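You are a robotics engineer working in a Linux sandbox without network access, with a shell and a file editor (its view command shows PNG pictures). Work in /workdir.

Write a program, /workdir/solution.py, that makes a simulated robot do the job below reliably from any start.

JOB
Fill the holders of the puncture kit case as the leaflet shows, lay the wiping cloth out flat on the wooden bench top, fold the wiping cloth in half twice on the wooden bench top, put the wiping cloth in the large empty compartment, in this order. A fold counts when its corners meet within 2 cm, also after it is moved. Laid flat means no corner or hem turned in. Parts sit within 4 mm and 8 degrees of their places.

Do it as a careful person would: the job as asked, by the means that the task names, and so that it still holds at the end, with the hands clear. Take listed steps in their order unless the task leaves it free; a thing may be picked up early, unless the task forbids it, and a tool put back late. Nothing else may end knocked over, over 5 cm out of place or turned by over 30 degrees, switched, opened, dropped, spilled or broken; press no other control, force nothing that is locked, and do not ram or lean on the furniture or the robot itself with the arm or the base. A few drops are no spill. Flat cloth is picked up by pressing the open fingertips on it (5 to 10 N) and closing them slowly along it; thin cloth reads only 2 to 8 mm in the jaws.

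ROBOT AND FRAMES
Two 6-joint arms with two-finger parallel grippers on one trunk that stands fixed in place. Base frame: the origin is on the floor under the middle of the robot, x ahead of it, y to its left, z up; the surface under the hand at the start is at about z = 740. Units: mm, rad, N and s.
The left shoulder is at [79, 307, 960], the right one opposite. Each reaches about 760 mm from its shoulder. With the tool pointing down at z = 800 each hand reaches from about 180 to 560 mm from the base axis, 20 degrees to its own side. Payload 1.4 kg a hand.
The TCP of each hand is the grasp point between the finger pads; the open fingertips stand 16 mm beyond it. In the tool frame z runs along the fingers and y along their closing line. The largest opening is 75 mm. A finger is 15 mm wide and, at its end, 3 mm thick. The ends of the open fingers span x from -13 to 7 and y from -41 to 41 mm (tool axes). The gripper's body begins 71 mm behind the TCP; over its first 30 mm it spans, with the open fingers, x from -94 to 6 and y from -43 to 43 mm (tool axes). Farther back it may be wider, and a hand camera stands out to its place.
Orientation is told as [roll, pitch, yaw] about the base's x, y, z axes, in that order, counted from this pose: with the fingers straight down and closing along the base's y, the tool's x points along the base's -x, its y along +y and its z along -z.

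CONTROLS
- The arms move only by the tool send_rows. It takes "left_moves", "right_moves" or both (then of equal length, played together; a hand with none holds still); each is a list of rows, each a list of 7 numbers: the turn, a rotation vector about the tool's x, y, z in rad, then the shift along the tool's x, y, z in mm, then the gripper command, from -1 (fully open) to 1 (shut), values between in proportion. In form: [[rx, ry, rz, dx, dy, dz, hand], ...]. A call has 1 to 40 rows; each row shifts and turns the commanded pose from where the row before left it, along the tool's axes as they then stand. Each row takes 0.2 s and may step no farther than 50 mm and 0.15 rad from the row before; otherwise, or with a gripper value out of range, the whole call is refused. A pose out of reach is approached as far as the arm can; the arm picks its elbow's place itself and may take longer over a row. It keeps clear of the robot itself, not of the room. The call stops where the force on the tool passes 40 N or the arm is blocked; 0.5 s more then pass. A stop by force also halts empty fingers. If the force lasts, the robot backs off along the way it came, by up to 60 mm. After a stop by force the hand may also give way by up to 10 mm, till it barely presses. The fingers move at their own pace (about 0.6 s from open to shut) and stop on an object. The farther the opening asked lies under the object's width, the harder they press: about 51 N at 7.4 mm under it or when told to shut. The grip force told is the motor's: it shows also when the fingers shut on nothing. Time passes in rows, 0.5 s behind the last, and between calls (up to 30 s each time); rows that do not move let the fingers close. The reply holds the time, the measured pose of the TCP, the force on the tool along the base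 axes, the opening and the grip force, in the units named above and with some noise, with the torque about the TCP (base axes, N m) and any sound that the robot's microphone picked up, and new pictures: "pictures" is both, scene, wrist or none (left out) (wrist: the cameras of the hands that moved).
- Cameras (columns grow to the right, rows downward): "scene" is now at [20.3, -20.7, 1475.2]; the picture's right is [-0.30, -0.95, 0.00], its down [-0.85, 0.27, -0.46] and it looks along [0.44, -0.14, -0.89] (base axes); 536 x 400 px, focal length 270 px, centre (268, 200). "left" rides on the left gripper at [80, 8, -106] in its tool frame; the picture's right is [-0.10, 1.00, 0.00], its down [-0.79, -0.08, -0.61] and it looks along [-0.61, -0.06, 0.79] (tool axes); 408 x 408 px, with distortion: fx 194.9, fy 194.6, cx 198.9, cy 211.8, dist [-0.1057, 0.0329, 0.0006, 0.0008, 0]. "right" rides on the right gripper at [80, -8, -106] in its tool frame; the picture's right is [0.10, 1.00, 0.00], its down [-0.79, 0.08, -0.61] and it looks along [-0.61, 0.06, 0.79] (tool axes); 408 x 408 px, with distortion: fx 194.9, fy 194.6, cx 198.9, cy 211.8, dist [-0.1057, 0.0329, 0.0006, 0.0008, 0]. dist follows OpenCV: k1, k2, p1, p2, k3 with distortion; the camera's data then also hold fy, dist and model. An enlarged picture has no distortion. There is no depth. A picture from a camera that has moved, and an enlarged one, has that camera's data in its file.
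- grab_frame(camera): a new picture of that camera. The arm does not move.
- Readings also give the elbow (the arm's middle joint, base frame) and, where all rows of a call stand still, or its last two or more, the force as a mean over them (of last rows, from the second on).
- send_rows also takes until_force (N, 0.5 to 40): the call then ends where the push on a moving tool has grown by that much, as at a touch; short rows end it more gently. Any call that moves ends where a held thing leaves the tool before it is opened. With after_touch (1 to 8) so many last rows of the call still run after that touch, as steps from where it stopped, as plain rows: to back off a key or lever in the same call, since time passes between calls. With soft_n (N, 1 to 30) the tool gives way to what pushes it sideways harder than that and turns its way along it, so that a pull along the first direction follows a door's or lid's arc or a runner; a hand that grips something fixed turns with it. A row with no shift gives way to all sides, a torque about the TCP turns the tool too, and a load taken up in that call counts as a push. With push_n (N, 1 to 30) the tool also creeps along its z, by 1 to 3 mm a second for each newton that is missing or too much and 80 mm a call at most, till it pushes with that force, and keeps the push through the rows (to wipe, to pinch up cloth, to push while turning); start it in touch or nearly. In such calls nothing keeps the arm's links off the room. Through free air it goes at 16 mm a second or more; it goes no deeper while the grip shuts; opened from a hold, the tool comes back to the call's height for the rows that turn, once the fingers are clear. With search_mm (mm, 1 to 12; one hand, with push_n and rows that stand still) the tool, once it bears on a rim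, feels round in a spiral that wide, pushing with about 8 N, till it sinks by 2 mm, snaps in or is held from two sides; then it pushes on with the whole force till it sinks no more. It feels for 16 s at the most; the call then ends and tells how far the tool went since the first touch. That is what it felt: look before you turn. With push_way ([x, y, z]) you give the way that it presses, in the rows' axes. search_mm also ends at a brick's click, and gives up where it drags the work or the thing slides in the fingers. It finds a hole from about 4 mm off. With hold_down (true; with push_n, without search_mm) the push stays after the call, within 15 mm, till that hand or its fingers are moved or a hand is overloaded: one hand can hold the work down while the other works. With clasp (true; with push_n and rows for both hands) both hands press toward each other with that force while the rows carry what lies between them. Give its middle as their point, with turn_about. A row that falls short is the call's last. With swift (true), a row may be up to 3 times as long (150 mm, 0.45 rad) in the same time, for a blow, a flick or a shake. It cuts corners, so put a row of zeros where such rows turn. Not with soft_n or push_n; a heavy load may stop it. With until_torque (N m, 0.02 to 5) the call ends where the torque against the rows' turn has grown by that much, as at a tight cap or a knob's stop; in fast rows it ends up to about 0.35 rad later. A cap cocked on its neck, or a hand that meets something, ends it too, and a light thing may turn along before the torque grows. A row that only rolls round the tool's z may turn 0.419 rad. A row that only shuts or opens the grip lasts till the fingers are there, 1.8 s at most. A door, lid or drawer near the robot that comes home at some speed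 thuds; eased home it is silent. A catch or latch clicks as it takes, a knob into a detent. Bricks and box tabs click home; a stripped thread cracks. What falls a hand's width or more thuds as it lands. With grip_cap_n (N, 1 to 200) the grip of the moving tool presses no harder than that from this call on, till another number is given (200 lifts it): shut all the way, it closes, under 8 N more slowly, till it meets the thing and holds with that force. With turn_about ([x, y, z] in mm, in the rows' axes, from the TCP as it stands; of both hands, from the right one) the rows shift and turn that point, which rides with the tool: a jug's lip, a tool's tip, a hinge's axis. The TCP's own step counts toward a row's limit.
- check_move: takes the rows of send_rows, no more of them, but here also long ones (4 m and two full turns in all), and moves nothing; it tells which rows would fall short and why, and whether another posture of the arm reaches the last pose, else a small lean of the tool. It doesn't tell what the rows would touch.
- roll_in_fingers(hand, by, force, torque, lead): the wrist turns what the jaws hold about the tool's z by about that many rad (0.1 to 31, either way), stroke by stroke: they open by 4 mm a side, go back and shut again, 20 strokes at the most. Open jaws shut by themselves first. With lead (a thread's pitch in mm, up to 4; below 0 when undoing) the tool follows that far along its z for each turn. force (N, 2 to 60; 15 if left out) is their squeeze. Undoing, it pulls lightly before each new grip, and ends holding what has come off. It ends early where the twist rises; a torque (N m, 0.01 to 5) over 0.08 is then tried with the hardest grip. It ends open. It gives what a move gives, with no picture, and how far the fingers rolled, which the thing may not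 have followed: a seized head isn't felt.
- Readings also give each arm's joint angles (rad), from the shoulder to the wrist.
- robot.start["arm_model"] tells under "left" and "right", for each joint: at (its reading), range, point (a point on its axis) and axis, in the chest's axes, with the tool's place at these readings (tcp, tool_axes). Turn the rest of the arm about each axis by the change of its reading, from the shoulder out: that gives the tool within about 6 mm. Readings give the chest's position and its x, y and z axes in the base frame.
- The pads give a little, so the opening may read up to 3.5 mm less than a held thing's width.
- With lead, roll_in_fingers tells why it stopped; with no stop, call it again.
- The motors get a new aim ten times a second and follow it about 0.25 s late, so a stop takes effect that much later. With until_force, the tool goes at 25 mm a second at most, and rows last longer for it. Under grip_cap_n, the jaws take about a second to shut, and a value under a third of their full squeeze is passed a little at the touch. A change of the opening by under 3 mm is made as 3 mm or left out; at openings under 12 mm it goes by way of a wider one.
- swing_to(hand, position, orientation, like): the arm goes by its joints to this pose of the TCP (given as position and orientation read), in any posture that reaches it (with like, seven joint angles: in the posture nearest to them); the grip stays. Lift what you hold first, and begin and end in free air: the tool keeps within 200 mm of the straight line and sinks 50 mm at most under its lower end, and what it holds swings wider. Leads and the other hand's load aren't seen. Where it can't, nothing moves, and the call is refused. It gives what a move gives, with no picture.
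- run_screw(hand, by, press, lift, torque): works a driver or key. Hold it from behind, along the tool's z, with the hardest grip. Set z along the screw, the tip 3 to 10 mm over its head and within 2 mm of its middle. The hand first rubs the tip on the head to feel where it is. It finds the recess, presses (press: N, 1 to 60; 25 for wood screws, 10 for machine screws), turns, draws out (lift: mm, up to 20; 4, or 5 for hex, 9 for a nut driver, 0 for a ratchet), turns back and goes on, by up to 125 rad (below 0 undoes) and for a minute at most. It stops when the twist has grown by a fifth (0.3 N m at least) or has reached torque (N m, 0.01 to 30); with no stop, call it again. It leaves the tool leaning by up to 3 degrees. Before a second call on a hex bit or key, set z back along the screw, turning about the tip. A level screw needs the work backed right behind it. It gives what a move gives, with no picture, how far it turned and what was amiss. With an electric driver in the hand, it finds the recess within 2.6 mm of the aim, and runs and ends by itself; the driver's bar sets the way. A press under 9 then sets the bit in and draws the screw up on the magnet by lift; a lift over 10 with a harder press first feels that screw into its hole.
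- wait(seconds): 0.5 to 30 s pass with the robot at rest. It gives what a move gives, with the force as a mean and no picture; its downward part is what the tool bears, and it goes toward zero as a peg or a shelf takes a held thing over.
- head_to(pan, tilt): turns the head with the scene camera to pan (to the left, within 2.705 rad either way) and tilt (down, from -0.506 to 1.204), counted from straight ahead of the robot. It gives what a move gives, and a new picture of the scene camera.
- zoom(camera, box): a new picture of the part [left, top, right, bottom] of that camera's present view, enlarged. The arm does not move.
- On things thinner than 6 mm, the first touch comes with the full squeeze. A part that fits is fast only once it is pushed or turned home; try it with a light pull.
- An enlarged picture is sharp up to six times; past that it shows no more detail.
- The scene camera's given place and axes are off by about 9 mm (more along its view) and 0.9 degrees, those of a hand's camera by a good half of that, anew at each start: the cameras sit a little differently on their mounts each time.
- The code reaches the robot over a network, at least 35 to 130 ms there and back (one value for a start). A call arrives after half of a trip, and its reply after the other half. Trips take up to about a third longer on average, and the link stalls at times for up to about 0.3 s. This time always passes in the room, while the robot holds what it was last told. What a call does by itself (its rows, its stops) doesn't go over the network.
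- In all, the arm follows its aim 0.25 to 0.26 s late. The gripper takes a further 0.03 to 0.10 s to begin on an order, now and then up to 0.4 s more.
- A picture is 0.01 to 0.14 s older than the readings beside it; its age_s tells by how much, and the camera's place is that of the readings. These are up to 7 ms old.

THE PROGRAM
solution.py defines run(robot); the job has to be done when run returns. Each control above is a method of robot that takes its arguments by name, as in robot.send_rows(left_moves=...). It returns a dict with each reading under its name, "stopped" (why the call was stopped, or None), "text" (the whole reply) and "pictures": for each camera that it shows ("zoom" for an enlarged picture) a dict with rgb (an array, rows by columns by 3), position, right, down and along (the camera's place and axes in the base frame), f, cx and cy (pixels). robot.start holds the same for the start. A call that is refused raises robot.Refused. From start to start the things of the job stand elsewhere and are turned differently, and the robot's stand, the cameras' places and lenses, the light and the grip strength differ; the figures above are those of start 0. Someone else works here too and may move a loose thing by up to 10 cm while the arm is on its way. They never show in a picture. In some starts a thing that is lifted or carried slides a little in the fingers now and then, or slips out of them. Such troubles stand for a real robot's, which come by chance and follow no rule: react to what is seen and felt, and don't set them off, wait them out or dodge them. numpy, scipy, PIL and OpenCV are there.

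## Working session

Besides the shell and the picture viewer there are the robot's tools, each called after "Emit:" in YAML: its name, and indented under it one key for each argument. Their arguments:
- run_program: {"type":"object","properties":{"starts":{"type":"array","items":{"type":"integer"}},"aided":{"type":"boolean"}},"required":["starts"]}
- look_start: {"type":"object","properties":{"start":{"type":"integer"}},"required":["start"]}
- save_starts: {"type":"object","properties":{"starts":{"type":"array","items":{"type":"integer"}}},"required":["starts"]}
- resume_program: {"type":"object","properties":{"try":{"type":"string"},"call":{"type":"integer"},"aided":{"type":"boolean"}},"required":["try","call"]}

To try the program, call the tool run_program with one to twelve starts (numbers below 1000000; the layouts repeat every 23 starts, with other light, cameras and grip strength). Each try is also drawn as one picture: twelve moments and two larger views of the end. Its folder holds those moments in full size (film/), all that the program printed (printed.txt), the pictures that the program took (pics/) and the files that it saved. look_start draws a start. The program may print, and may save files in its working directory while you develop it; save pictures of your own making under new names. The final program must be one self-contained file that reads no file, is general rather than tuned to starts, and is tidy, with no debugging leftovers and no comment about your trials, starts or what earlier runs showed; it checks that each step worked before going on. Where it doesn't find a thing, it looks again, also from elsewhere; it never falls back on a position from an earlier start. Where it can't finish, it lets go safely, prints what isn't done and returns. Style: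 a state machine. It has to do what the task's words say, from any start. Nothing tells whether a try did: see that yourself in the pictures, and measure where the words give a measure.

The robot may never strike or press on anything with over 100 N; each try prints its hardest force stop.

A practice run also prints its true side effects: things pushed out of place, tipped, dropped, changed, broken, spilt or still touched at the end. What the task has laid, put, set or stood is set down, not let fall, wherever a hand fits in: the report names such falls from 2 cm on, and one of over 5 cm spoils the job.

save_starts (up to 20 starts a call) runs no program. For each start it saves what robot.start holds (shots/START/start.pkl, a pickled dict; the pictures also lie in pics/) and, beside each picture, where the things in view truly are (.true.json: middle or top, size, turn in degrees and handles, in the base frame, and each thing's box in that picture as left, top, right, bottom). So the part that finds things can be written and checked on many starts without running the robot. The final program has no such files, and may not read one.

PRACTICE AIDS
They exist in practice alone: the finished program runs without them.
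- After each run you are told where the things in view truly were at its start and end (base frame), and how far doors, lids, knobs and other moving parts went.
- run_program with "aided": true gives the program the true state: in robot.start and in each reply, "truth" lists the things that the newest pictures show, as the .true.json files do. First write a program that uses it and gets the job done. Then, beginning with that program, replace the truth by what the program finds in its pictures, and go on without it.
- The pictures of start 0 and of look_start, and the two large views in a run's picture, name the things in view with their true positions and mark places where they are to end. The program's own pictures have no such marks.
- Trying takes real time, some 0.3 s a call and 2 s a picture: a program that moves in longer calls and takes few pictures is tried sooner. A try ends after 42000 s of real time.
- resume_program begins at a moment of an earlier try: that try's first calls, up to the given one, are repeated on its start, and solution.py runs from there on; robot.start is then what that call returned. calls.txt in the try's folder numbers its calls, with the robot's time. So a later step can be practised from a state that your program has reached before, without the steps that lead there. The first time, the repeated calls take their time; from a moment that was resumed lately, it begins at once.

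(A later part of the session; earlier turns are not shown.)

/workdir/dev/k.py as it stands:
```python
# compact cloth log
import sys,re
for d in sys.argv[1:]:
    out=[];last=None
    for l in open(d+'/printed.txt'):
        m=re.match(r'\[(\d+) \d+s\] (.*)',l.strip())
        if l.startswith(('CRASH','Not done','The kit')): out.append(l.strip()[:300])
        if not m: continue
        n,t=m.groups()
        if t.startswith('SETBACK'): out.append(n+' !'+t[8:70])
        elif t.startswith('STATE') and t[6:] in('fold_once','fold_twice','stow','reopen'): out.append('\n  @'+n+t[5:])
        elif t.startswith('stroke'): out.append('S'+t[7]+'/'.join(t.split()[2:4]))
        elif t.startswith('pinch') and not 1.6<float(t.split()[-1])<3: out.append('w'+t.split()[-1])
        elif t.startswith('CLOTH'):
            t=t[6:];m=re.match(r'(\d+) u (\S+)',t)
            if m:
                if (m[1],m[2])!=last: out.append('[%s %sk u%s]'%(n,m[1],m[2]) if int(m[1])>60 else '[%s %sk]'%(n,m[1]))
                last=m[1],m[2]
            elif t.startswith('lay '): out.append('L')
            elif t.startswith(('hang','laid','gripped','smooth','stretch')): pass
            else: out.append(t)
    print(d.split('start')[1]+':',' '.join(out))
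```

Emit:
run_program:
  starts: [46,47,48,49,50,53,54,55,58,61,62,66]
  aided: true

```text
start 46: the program ran to its end; ended at 1006 s after 738 calls; force stops 0; side effects: none; picture: runs/092_start46/film.png
truly, at the start (base frame, mm): puncture kit case middle [422.0, -237.0, 751.0], turned -80.0 degrees; tyre lever middle [430.0, 115.0, 754.0], turned -154.0 degrees; tyre lever middle [375.0, 1.0, 755.0], turned -99.0 degrees; gas cartridge middle [381.0, 44.0, 760.0], turned -99.0 degrees; gas cartridge middle [368.0, -45.0, 760.0], turned -99.0 degrees; patch tin middle [240.0, -18.0, 760.0], turned -99.0 degrees; spoke key middle [251.0, 51.0, 757.0], turned -99.0 degrees; glue bottle middle [305.0, 110.0, 775.0], turned -87.0 degrees; wiping cloth middle [620.0, 58.0, 755.0], its own corners [[685.0, 81.0, 741.0], [686.0, 8.0, 741.0], [523.0, 2.0, 743.0], [595.0, 186.0, 741.0]], 31% lying open; wooden bench top top [590.0, -400.0, 740.0], turned -90.0 degrees; large empty compartment top [516.0, -221.0, 744.0], turned -80.0 degrees; puncture parts board middle [319.0, 31.0, 746.0], turned -99.0 degrees
truly, at the end (base frame, mm): puncture kit case middle [414.0, -653.0, 751.0], turned -80.0 degrees; tyre lever middle [344.0, -641.0, 750.0], turned -80.0 degrees; tyre lever middle [338.0, -595.0, 750.0], turned -80.0 degrees; gas cartridge middle [352.0, -689.0, 755.0], turned 99.0 degrees; gas cartridge middle [361.0, -732.0, 755.0], turned 100.0 degrees; patch tin middle [248.0, -620.0, 755.0], turned -114.0 degrees; spoke key middle [260.0, -689.0, 752.0], turned -151.0 degrees; glue bottle middle [270.0, -747.0, 770.0], turned -154.0 degrees; wiping cloth middle [502.0, -626.0, 748.0], its own corners [[532.0, -537.0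, 747.0], [529.0, -540.0, 753.0], [538.0, -547.0, 753.0], [532.0, -538.0, 745.0]], 26% lying open; wooden bench top top [590.0, -400.0, 740.0], turned -90.0 degrees; large empty compartment top [509.0, -636.0, 744.0], turned -80.0 degrees

start 47: the program ran to its end; ended at 1481 s after 1022 calls; force stops 0; side effects: none; picture: runs/092_start47/film.png
truly, at the start (base frame, mm): puncture kit case middle [389.0, -122.0, 751.0], turned 118.0 degrees; tyre lever middle [337.0, 268.0, 755.0], turned -74.0 degrees; tyre lever middle [330.0, 153.0, 755.0], turned -90.0 degrees; gas cartridge middle [330.0, 197.0, 760.0], turned -90.0 degrees; gas cartridge middle [330.0, 107.0, 760.0], turned -90.0 degrees; patch tin middle [200.0, 114.0, 760.0], turned -90.0 degrees; spoke key middle [200.0, 184.0, 757.0], turned -90.0 degrees; glue bottle middle [225.0, 242.0, 775.0], turned -52.0 degrees; wiping cloth middle [610.0, 237.0, 761.0], its own corners [[646.0, 266.0, 741.0], [678.0, 196.0, 741.0], [530.0, 184.0, 741.0], [574.0, 355.0, 741.0]], 32% lying open; wooden bench top top [540.0, -250.0, 740.0], turned -90.0 degrees; large empty compartment top [304.0, -167.0, 744.0], turned 118.0 degrees; puncture parts board middle [270.0, 175.0, 746.0], turned -90.0 degrees
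truly, at the end (base frame, mm): puncture kit case middle [363.0, -162.0, 751.0], turned 139.0 degrees; tyre lever middle [423.0, -128.0, 750.0], turned 138.0 degrees; tyre lever middle [458.0, -158.0, 750.0], turned 138.0 degrees; gas cartridge middle [387.0, -97.0, 755.0], turned 138.0 degrees; gas cartridge middle [354.0, -66.0, 755.0], turned -43.0 degrees; patch tin middle [513.0, -83.0, 755.0], turned -156.0 degrees; spoke key middle [460.0, -37.0, 752.0], turned -114.0 degrees; glue bottle middle [416.0, 2.0, 770.0], turned 65.0 degrees; wiping cloth middle [287.0, -224.0, 748.0], its own corners [[283.0, -128.0, 747.0], [262.0, -148.0, 757.0], [285.0, -140.0, 759.0], [283.0, -129.0, 745.0]], 27% lying open; wooden bench top top [540.0, -250.0, 740.0], turned -90.0 degrees; large empty compartment top [300.0, -234.0, 744.0], turned 139.0 degrees; puncture parts board middle [270.0, 175.0, 746.0], turned -90.0 degrees

start 48: the program ran to its end; ended at 1482 s after 854 calls; force stops 0; side effects: none; picture: runs/092_start48/film.png
truly, at the start (base frame, mm): puncture kit case middle [339.0, -52.0, 751.0], turned -91.0 degrees; tyre lever middle [395.0, 105.0, 755.0], turned -90.0 degrees; tyre lever middle [330.0, 153.0, 755.0], turned -90.0 degrees; gas cartridge middle [330.0, 197.0, 760.0], turned -90.0 degrees; gas cartridge middle [284.0, 100.0, 760.0], turned -61.0 degrees; patch tin middle [349.0, 258.0, 760.0], turned -45.0 degrees; spoke key middle [248.0, 238.0, 757.0], turned 10.0 degrees; glue bottle middle [182.0, 129.0, 775.0], turned -170.0 degrees; wiping cloth middle [555.0, 296.0, 757.0], its own corners [[578.0, 324.0, 744.0], [626.0, 273.0, 741.0], [494.0, 244.0, 741.0], [462.0, 387.0, 739.0]], 27% lying open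; wooden bench top top [540.0, -250.0, 740.0], turned -90.0 degrees; large empty compartment top [435.0, -54.0, 744.0], turned -91.0 degrees; puncture parts board middle [270.0, 175.0, 746.0], turned -90.0 degrees
truly, at the end (base frame, mm): puncture kit case middle [407.0, -51.0, 751.0], turned -85.0 degrees; tyre lever middle [340.0, -33.0, 750.0], turned -85.0 degrees; tyre lever middle [337.0, 12.0, 750.0], turned -85.0 degrees; gas cartridge middle [344.0, -80.0, 755.0], turned -85.0 degrees; gas cartridge middle [346.0, -125.0, 755.0], turned -85.0 degrees; patch tin middle [245.0, -4.0, 755.0], turned -96.0 degrees; spoke key middle [250.0, -74.0, 752.0], turned -27.0 degrees; glue bottle middle [277.0, -114.0, 761.0], turned 64.0 degrees; wiping cloth middle [555.0, 296.0, 757.0], its own corners [[578.0, 324.0, 744.0], [626.0, 273.0, 741.0], [494.0, 244.0, 741.0], [462.0, 387.0, 739.0]], 27% lying open; wooden bench top top [540.0, -250.0, 740.0], turned -90.0 degrees; large empty compartment top [503.0, -43.0, 744.0], turned -85.0 degrees; puncture parts board middle [270.0, 175.0, 746.0], turned -90.0 degrees

start 49: the program ran to its end; ended at 888 s after 605 calls; force stops 0; side effects: none; picture: runs/092_start49/film.png
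truly, at the start (base frame, mm): puncture kit case middle [405.0, 43.0, 751.0], turned -99.0 degrees; tyre lever middle [410.0, 389.0, 755.0], turned -95.0 degrees; tyre lever middle [403.0, 299.0, 755.0], turned -95.0 degrees; gas cartridge middle [254.0, 332.0, 760.0], turned -10.0 degrees; gas cartridge middle [399.0, 253.0, 760.0], turned -95.0 degrees; patch tin middle [306.0, 260.0, 760.0], turned -108.0 degrees; spoke key middle [314.0, 348.0, 757.0], turned -84.0 degrees; glue bottle middle [325.0, 407.0, 775.0], turned 8.0 degrees; wiping cloth middle [566.0, 362.0, 757.0], its own corners [[594.0, 386.0, 741.0], [639.0, 339.0, 741.0], [472.0, 297.0, 741.0], [508.0, 484.0, 741.0]], 31% lying open; wooden bench top top [590.0, -100.0, 740.0], turned -90.0 degrees; large empty compartment top [500.0, 28.0, 744.0], turned -99.0 degrees; puncture parts board middle [345.0, 326.0, 746.0], turned -95.0 degrees
truly, at the end (base frame, mm): puncture kit case middle [411.0, 26.0, 751.0], turned -100.0 degrees; tyre lever middle [349.0, 58.0, 750.0], turned -100.0 degrees; tyre lever middle [359.0, 105.0, 750.0], turned -99.0 degrees; gas cartridge middle [336.0, -32.0, 755.0], turned 80.0 degrees; gas cartridge middle [341.0, 14.0, 755.0], turned -100.0 degrees; patch tin middle [265.0, 111.0, 755.0], turned -127.0 degrees; spoke key middle [254.0, 42.0, 752.0], turned -151.0 degrees; glue bottle middle [244.0, -16.0, 770.0], turned -60.0 degrees; wiping cloth middle [499.0, 7.0, 748.0], its own corners [[569.0, 76.0, 748.0], [559.0, 67.0, 749.0], [560.0, 64.0, 751.0], [569.0, 73.0, 745.0]], 26% lying open; wooden bench top top [590.0, -100.0, 740.0], turned -90.0 degrees; large empty compartment top [506.0, 10.0, 744.0], turned -100.0 degrees; puncture parts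 board middle [345.0, 326.0, 746.0], turned -95.0 degrees

start 50: the program ran to its end; ended at 886 s after 625 calls; force stops 0; side effects: none; picture: runs/092_start50/film.png
truly, at the start (base frame, mm): puncture kit case middle [402.0, 99.0, 751.0], turned -89.0 degrees; tyre lever middle [377.0, 389.0, 755.0], turned -91.0 degrees; tyre lever middle [375.0, 299.0, 755.0], turned -91.0 degrees; gas cartridge middle [295.0, 396.0, 760.0], turned 173.0 degrees; gas cartridge middle [374.0, 253.0, 760.0], turned -91.0 degrees; patch tin middle [244.0, 263.0, 760.0], turned -91.0 degrees; spoke key middle [245.0, 333.0, 757.0], turned -91.0 degrees; glue bottle middle [247.0, 392.0, 775.0], turned -91.0 degrees; wiping cloth middle [573.0, 434.0, 753.0], its own corners [[617.0, 457.0, 744.0], [635.0, 393.0, 741.0], [452.0, 384.0, 741.0], [500.0, 545.0, 722.0]], 32% lying open; wooden bench top top [590.0, -100.0, 740.0], turned -90.0 degrees; large empty compartment top [498.0, 101.0, 744.0], turned -89.0 degrees; puncture parts board middle [315.0, 322.0, 746.0], turned -91.0 degrees
truly, at the end (base frame, mm): puncture kit case middle [423.0, -387.0, 751.0], turned -85.0 degrees; tyre lever middle [352.0, -325.0, 750.0], turned -85.0 degrees; tyre lever middle [356.0, -371.0, 750.0], turned -85.0 degrees; gas cartridge middle [365.0, -461.0, 755.0], turned -85.0 degrees; gas cartridge middle [361.0, -417.0, 755.0], turned -85.0 degrees; patch tin middle [261.0, -341.0, 755.0], turned -128.0 degrees; spoke key middle [267.0, -411.0, 752.0], turned -144.0 degrees; glue bottle middle [272.0, -469.0, 770.0], turned -173.0 degrees; wiping cloth middle [504.0, -366.0, 749.0], its own corners [[527.0, -280.0, 763.0], [553.0, -289.0, 757.0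], [562.0, -301.0, 750.0], [529.0, -280.0, 757.0]], 28% lying open; wooden bench top top [590.0, -100.0, 740.0], turned -90.0 degrees; large empty compartment top [519.0, -378.0, 744.0], turned -85.0 degrees; puncture parts board middle [315.0, 322.0, 746.0], turned -91.0 degrees

start 53: the program ran to its end; ended at 908 s after 629 calls; force stops 0; side effects: none; picture: runs/092_start53/film.png
truly, at the start (base frame, mm): puncture kit case middle [450.0, -86.0, 751.0], turned -94.0 degrees; tyre lever middle [369.0, 239.0, 755.0], turned -90.0 degrees; tyre lever middle [370.0, 149.0, 755.0], turned -90.0 degrees; gas cartridge middle [370.0, 193.0, 760.0], turned -90.0 degrees; gas cartridge middle [370.0, 103.0, 760.0], turned -90.0 degrees; patch tin middle [240.0, 110.0, 760.0], turned -90.0 degrees; spoke key middle [240.0, 180.0, 757.0], turned -90.0 degrees; glue bottle middle [265.0, 233.0, 775.0], turned 167.0 degrees; wiping cloth middle [622.0, 235.0, 752.0], its own corners [[654.0, 244.0, 743.0], [671.0, 186.0, 741.0], [503.0, 199.0, 743.0], [598.0, 364.0, 742.0]], 33% lying open; wooden bench top top [590.0, -250.0, 740.0], turned -90.0 degrees; large empty compartment top [546.0, -92.0, 744.0], turned -94.0 degrees; puncture parts board middle [310.0, 171.0, 746.0], turned -90.0 degrees
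truly, at the end (base frame, mm): puncture kit case middle [456.0, -90.0, 751.0], turned -94.0 degrees; tyre lever middle [393.0, -62.0, 750.0], turned -94.0 degrees; tyre lever middle [396.0, -17.0, 750.0], turned -94.0 degrees; gas cartridge middle [386.0, -154.0, 755.0], turned -95.0 degrees; gas cartridge middle [388.0, -107.0, 755.0], turned -94.0 degrees; patch tin middle [303.0, -16.0, 755.0], turned -93.0 degrees; spoke key middle [298.0, -87.0, 752.0], turned -111.0 degrees; glue bottle middle [294.0, -145.0, 770.0], turned 25.0 degrees; wiping cloth middle [545.0, -84.0, 748.0], its own corners [[602.0, -7.0, 748.0], [600.0, -14.0, 759.0], [604.0, -21.0, 753.0], [602.0, -11.0, 745.0]], 26% lying open; wooden bench top top [590.0, -250.0, 740.0], turned -90.0 degrees; large empty compartment top [552.0, -97.0, 744.0], turned -94.0 degrees; puncture parts board middle [310.0, 171.0, 746.0], turned -90.0 degrees

start 54: the program ran to its end; ended at 788 s after 568 calls; force stops 0; side effects: none; picture: runs/092_start54/film.png
truly, at the start (base frame, mm): puncture kit case middle [418.0, -48.0, 751.0], turned -79.0 degrees; tyre lever middle [362.0, 328.0, 752.0], turned 75.0 degrees; tyre lever middle [356.0, 201.0, 755.0], turned -89.0 degrees; gas cartridge middle [355.0, 245.0, 760.0], turned -89.0 degrees; gas cartridge middle [357.0, 155.0, 760.0], turned -89.0 degrees; patch tin middle [227.0, 160.0, 760.0], turned -89.0 degrees; spoke key middle [253.0, 217.0, 757.0], turned 157.0 degrees; glue bottle middle [225.0, 289.0, 775.0], turned -89.0 degrees; wiping cloth middle [631.0, 326.0, 756.0], its own corners [[668.0, 349.0, 741.0], [681.0, 277.0, 741.0], [528.0, 265.0, 742.0], [602.0, 439.0, 705.0]], 33% lying open; wooden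 bench top top [590.0, -200.0, 740.0], turned -90.0 degrees; large empty compartment top [512.0, -29.0, 744.0], turned -79.0 degrees; puncture parts board middle [296.0, 222.0, 746.0], turned -89.0 degrees
truly, at the end (base frame, mm): puncture kit case middle [418.0, -51.0, 751.0], turned -78.0 degrees; tyre lever middle [350.0, -42.0, 750.0], turned -78.0 degrees; tyre lever middle [340.0, 3.0, 750.0], turned -78.0 degrees; gas cartridge middle [369.0, -133.0, 755.0], turned -78.0 degrees; gas cartridge middle [359.0, -88.0, 755.0], turned -78.0 degrees; patch tin middle [251.0, -25.0, 755.0], turned -109.0 degrees; spoke key middle [265.0, -92.0, 752.0], turned 120.0 degrees; glue bottle middle [277.0, -150.0, 770.0], turned -78.0 degrees; wiping cloth middle [505.0, -27.0, 748.0], its own corners [[543.0, 61.0, 748.0], [545.0, 52.0, 757.0], [551.0, 44.0, 754.0], [553.0, 55.0, 745.0]], 26% lying open; wooden bench top top [590.0, -200.0, 740.0], turned -90.0 degrees; large empty compartment top [512.0, -31.0, 744.0], turned -78.0 degrees; puncture parts board middle [296.0, 222.0, 746.0], turned -89.0 degrees

start 55: the program ran to its end; ended at 2087 s after 1268 calls; force stops 0; side effects: none; picture: runs/092_start55/film.png
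truly, at the start (base frame, mm): puncture kit case middle [404.0, -262.0, 751.0], turned -75.0 degrees; tyre lever middle [338.0, 110.0, 755.0], turned -113.0 degrees; tyre lever middle [380.0, 3.0, 755.0], turned -90.0 degrees; gas cartridge middle [520.0, 53.0, 751.0], turned -37.0 degrees; gas cartridge middle [355.0, -43.0, 760.0], turned 90.0 degrees; patch tin middle [266.0, -28.0, 760.0], turned -91.0 degrees; spoke key middle [451.0, -41.0, 755.0], turned -16.0 degrees; glue bottle middle [237.0, 167.0, 753.0], turned 0.0 degrees; wiping cloth middle [643.0, 116.0, 757.0], its own corners [[665.0, 154.0, 741.0], [726.0, 106.0, 741.0], [583.0, 24.0, 742.0], [556.0, 221.0, 741.0]], 31% lying open; wooden bench top top [590.0, -400.0, 740.0], turned -90.0 degrees; large empty compartment top [497.0, -237.0, 744.0], turned -75.0 degrees; torch middle [438.0, 594.0, 970.0], turned 1.0 degrees; puncture parts board middle [320.0, 25.0, 746.0], turned -90.0 degrees
truly, at the end (base frame, mm): puncture kit case middle [406.0, -263.0, 751.0], turned -75.0 degrees; tyre lever middle [335.0, -259.0, 750.0], turned -74.0 degrees; tyre lever middle [322.0, -214.0, 750.0], turned -74.0 degrees; gas cartridge middle [348.0, -303.0, 755.0], turned 105.0 degrees; gas cartridge middle [361.0, -346.0, 755.0], turned -75.0 degrees; patch tin middle [237.0, -245.0, 755.0], turned -85.0 degrees; spoke key middle [255.0, -314.0, 752.0], turned -128.0 degrees; glue bottle middle [237.0, 167.0, 753.0], turned 0.0 degrees; wiping cloth middle [643.0, 116.0, 757.0], its own corners [[665.0, 154.0, 741.0], [726.0, 106.0, 741.0], [583.0, 24.0, 742.0], [556.0, 221.0, 741.0]], 31% lying open; wooden bench top top [590.0, -400.0, 740.0], turned -90.0 degrees; large empty compartment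 top [498.0, -238.0, 744.0], turned -75.0 degrees

start 58: the program ran to its end; ended at 940 s after 629 calls; force stops 0; side effects: none; picture: runs/092_start58/film.png
truly, at the start (base frame, mm): puncture kit case middle [449.0, -153.0, 751.0], turned -73.0 degrees; tyre lever middle [380.0, 193.0, 755.0], turned -90.0 degrees; tyre lever middle [380.0, 103.0, 755.0], turned -90.0 degrees; gas cartridge middle [380.0, 147.0, 760.0], turned -90.0 degrees; gas cartridge middle [380.0, 57.0, 760.0], turned -90.0 degrees; patch tin middle [250.0, 64.0, 760.0], turned -90.0 degrees; spoke key middle [250.0, 134.0, 757.0], turned -90.0 degrees; glue bottle middle [257.0, 246.0, 753.0], turned 180.0 degrees; wiping cloth middle [610.0, 206.0, 755.0], its own corners [[632.0, 230.0, 741.0], [674.0, 159.0, 741.0], [527.0, 148.0, 743.0], [554.0, 328.0, 741.0]], 30% lying open; wooden bench top top [590.0, -300.0, 740.0], turned -90.0 degrees; large empty compartment top [541.0, -125.0, 744.0], turned -73.0 degrees; puncture parts board middle [320.0, 125.0, 746.0], turned -90.0 degrees
truly, at the end (base frame, mm): puncture kit case middle [457.0, -152.0, 751.0], turned -72.0 degrees; tyre lever middle [374.0, -105.0, 750.0], turned -72.0 degrees; tyre lever middle [388.0, -150.0, 750.0], turned -72.0 degrees; gas cartridge middle [400.0, -195.0, 755.0], turned -73.0 degrees; gas cartridge middle [415.0, -237.0, 755.0], turned -72.0 degrees; patch tin middle [289.0, -142.0, 755.0], turned -126.0 degrees; spoke key middle [309.0, -209.0, 752.0], turned -135.0 degrees; glue bottle middle [328.0, -265.0, 770.0], turned 3.0 degrees; wiping cloth middle [539.0, -116.0, 748.0], its own corners [[572.0, -32.0, 748.0], [554.0, -80.0, 747.0], [575.0,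 -31.0, 751.0], [574.0, -33.0, 745.0]], 26% lying open; wooden bench top top [590.0, -300.0, 740.0], turned -90.0 degrees; large empty compartment top [548.0, -122.0, 744.0], turned -72.0 degrees; puncture parts board middle [320.0, 125.0, 746.0], turned -90.0 degrees

start 61: the program ran to its end; ended at 988 s after 722 calls; force stops 0; side effects: none; picture: runs/092_start61/film.png
truly, at the start (base frame, mm): puncture kit case middle [509.0, -108.0, 751.0], turned -105.0 degrees; tyre lever middle [374.0, 264.0, 755.0], turned 142.0 degrees; tyre lever middle [443.0, 142.0, 755.0], turned -92.0 degrees; gas cartridge middle [387.0, 181.0, 760.0], turned -98.0 degrees; gas cartridge middle [442.0, 96.0, 760.0], turned -92.0 degrees; patch tin middle [312.0, 108.0, 760.0], turned -92.0 degrees; spoke key middle [303.0, 165.0, 757.0], turned 83.0 degrees; glue bottle middle [297.0, 261.0, 775.0], turned 48.0 degrees; wiping cloth middle [696.0, 203.0, 757.0], its own corners [[736.0, 236.0, 745.0], [761.0, 156.0, 741.0], [597.0, 145.0, 743.0], [656.0, 317.0, 742.0]], 29% lying open; wooden bench top top [640.0, -250.0, 740.0], turned -90.0 degrees; large empty compartment top [602.0, -132.0, 744.0], turned -105.0 degrees; puncture parts board middle [384.0, 166.0, 746.0], turned -92.0 degrees
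truly, at the end (base frame, mm): puncture kit case middle [402.0, -515.0, 751.0], turned -104.0 degrees; tyre lever middle [345.0, -478.0, 750.0], turned -105.0 degrees; tyre lever middle [356.0, -433.0, 750.0], turned -104.0 degrees; gas cartridge middle [334.0, -523.0, 755.0], turned -104.0 degrees; gas cartridge middle [320.0, -567.0, 755.0], turned -104.0 degrees; patch tin middle [264.0, -418.0, 755.0], turned -105.0 degrees; spoke key middle [248.0, -485.0, 752.0], turned 92.0 degrees; glue bottle middle [232.0, -542.0, 770.0], turned -86.0 degrees; wiping cloth middle [487.0, -525.0, 748.0], its own corners [[555.0, -461.0, 747.0], [550.0, -466.0, 757.0], [560.0, -479.0, 751.0], [555.0, -461.0, 745.0]], 26% lying open; wooden bench top top [640.0, -250.0, 740.0], turned -90.0 degrees; large empty compartment top [495.0, -539.0, 744.0], turned -104.0 degrees; puncture parts board middle [384.0, 166.0, 746.0], turned -92.0 degrees

start 62: the program ran to its end; ended at 906 s after 654 calls; force stops 0; side effects: none; picture: runs/092_start62/film.png
truly, at the start (base frame, mm): puncture kit case middle [447.0, -62.0, 751.0], turned -83.0 degrees; tyre lever middle [403.0, 330.0, 751.0], turned -84.0 degrees; tyre lever middle [404.0, 203.0, 755.0], turned -87.0 degrees; gas cartridge middle [363.0, 248.0, 760.0], turned -102.0 degrees; gas cartridge middle [406.0, 156.0, 760.0], turned -87.0 degrees; patch tin middle [306.0, 145.0, 760.0], turned -5.0 degrees; spoke key middle [273.0, 228.0, 757.0], turned -87.0 degrees; glue bottle middle [270.0, 287.0, 775.0], turned -87.0 degrees; wiping cloth middle [612.0, 313.0, 753.0], its own corners [[631.0, 343.0, 743.0], [674.0, 288.0, 741.0], [513.0, 229.0, 741.0], [529.0, 422.0, 741.0]],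 34% lying open; wooden bench top top [590.0, -200.0, 740.0], turned -90.0 degrees; large empty compartment top [542.0, -51.0, 744.0], turned -83.0 degrees; puncture parts board middle [343.0, 222.0, 746.0], turned -87.0 degrees
truly, at the end (base frame, mm): puncture kit case middle [397.0, -441.0, 751.0], turned -84.0 degrees; tyre lever middle [328.0, -424.0, 750.0], turned -85.0 degrees; tyre lever middle [326.0, -380.0, 750.0], turned -85.0 degrees; gas cartridge middle [339.0, -517.0, 755.0], turned -85.0 degrees; gas cartridge middle [333.0, -471.0, 755.0], turned -86.0 degrees; patch tin middle [235.0, -395.0, 755.0], turned -26.0 degrees; spoke key middle [241.0, -464.0, 752.0], turned -133.0 degrees; glue bottle middle [246.0, -523.0, 770.0], turned 129.0 degrees; wiping cloth middle [481.0, -422.0, 748.0], its own corners [[527.0, -341.0, 748.0], [523.0, -346.0, 760.0], [535.0, -352.0, 749.0], [527.0, -344.0, 745.0]], 27% lying open; wooden bench top top [590.0, -200.0, 740.0], turned -90.0 degrees; large empty compartment top [493.0, -432.0, 744.0], turned -84.0 degrees; puncture parts board middle [343.0, 222.0, 746.0], turned -87.0 degrees

start 66: the program ran to its end; ended at 2358 s after 1495 calls; force stops 0; side effects: none; picture: runs/092_start66/film.png
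truly, at the start (base frame, mm): puncture kit case middle [338.0, -192.0, 751.0], turned -77.0 degrees; tyre lever middle [321.0, 177.0, 754.0], turned 158.0 degrees; tyre lever middle [251.0, 43.0, 755.0], turned -3.0 degrees; gas cartridge middle [320.0, 98.0, 760.0], turned -88.0 degrees; gas cartridge middle [358.0, 24.0, 760.0], turned 68.0 degrees; patch tin middle [193.0, 10.0, 760.0], turned -88.0 degrees; spoke key middle [245.0, 138.0, 757.0], turned -81.0 degrees; glue bottle middle [196.0, 158.0, 775.0], turned 34.0 degrees; wiping cloth middle [505.0, 158.0, 756.0], its own corners [[556.0, 178.0, 741.0], [587.0, 119.0, 741.0], [395.0, 121.0, 742.0], [466.0, 283.0, 741.0]], 30% lying open; wooden bench top top [540.0, -350.0, 740.0], turned -90.0 degrees; large empty compartment top [431.0, -170.0, 744.0], turned -77.0 degrees; puncture parts board middle [260.0, 74.0, 746.0], turned -88.0 degrees
truly, at the end (base frame, mm): puncture kit case middle [410.0, -613.0, 751.0], turned -74.0 degrees; tyre lever middle [339.0, -611.0, 750.0], turned -74.0 degrees; tyre lever middle [328.0, -566.0, 750.0], turned -73.0 degrees; gas cartridge middle [353.0, -654.0, 755.0], turned -73.0 degrees; gas cartridge middle [366.0, -699.0, 755.0], turned -74.0 degrees; patch tin middle [241.0, -598.0, 755.0], turned -52.0 degrees; spoke key middle [260.0, -666.0, 752.0], turned -97.0 degrees; glue bottle middle [277.0, -722.0, 770.0], turned 46.0 degrees; wiping cloth middle [403.0, -213.0, 743.0], its own corners [[533.0, -69.0, 741.0], [302.0, -110.0, 753.0], [284.0, -351.0, 756.0], [537.0, -340.0, 741.0]], 93% lying open; wooden bench top top [540.0, -350.0, 740.0], turned -90.0 degrees; large empty compartment top [502.0, -586.0, 744.0], turned -74.0 degrees
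```

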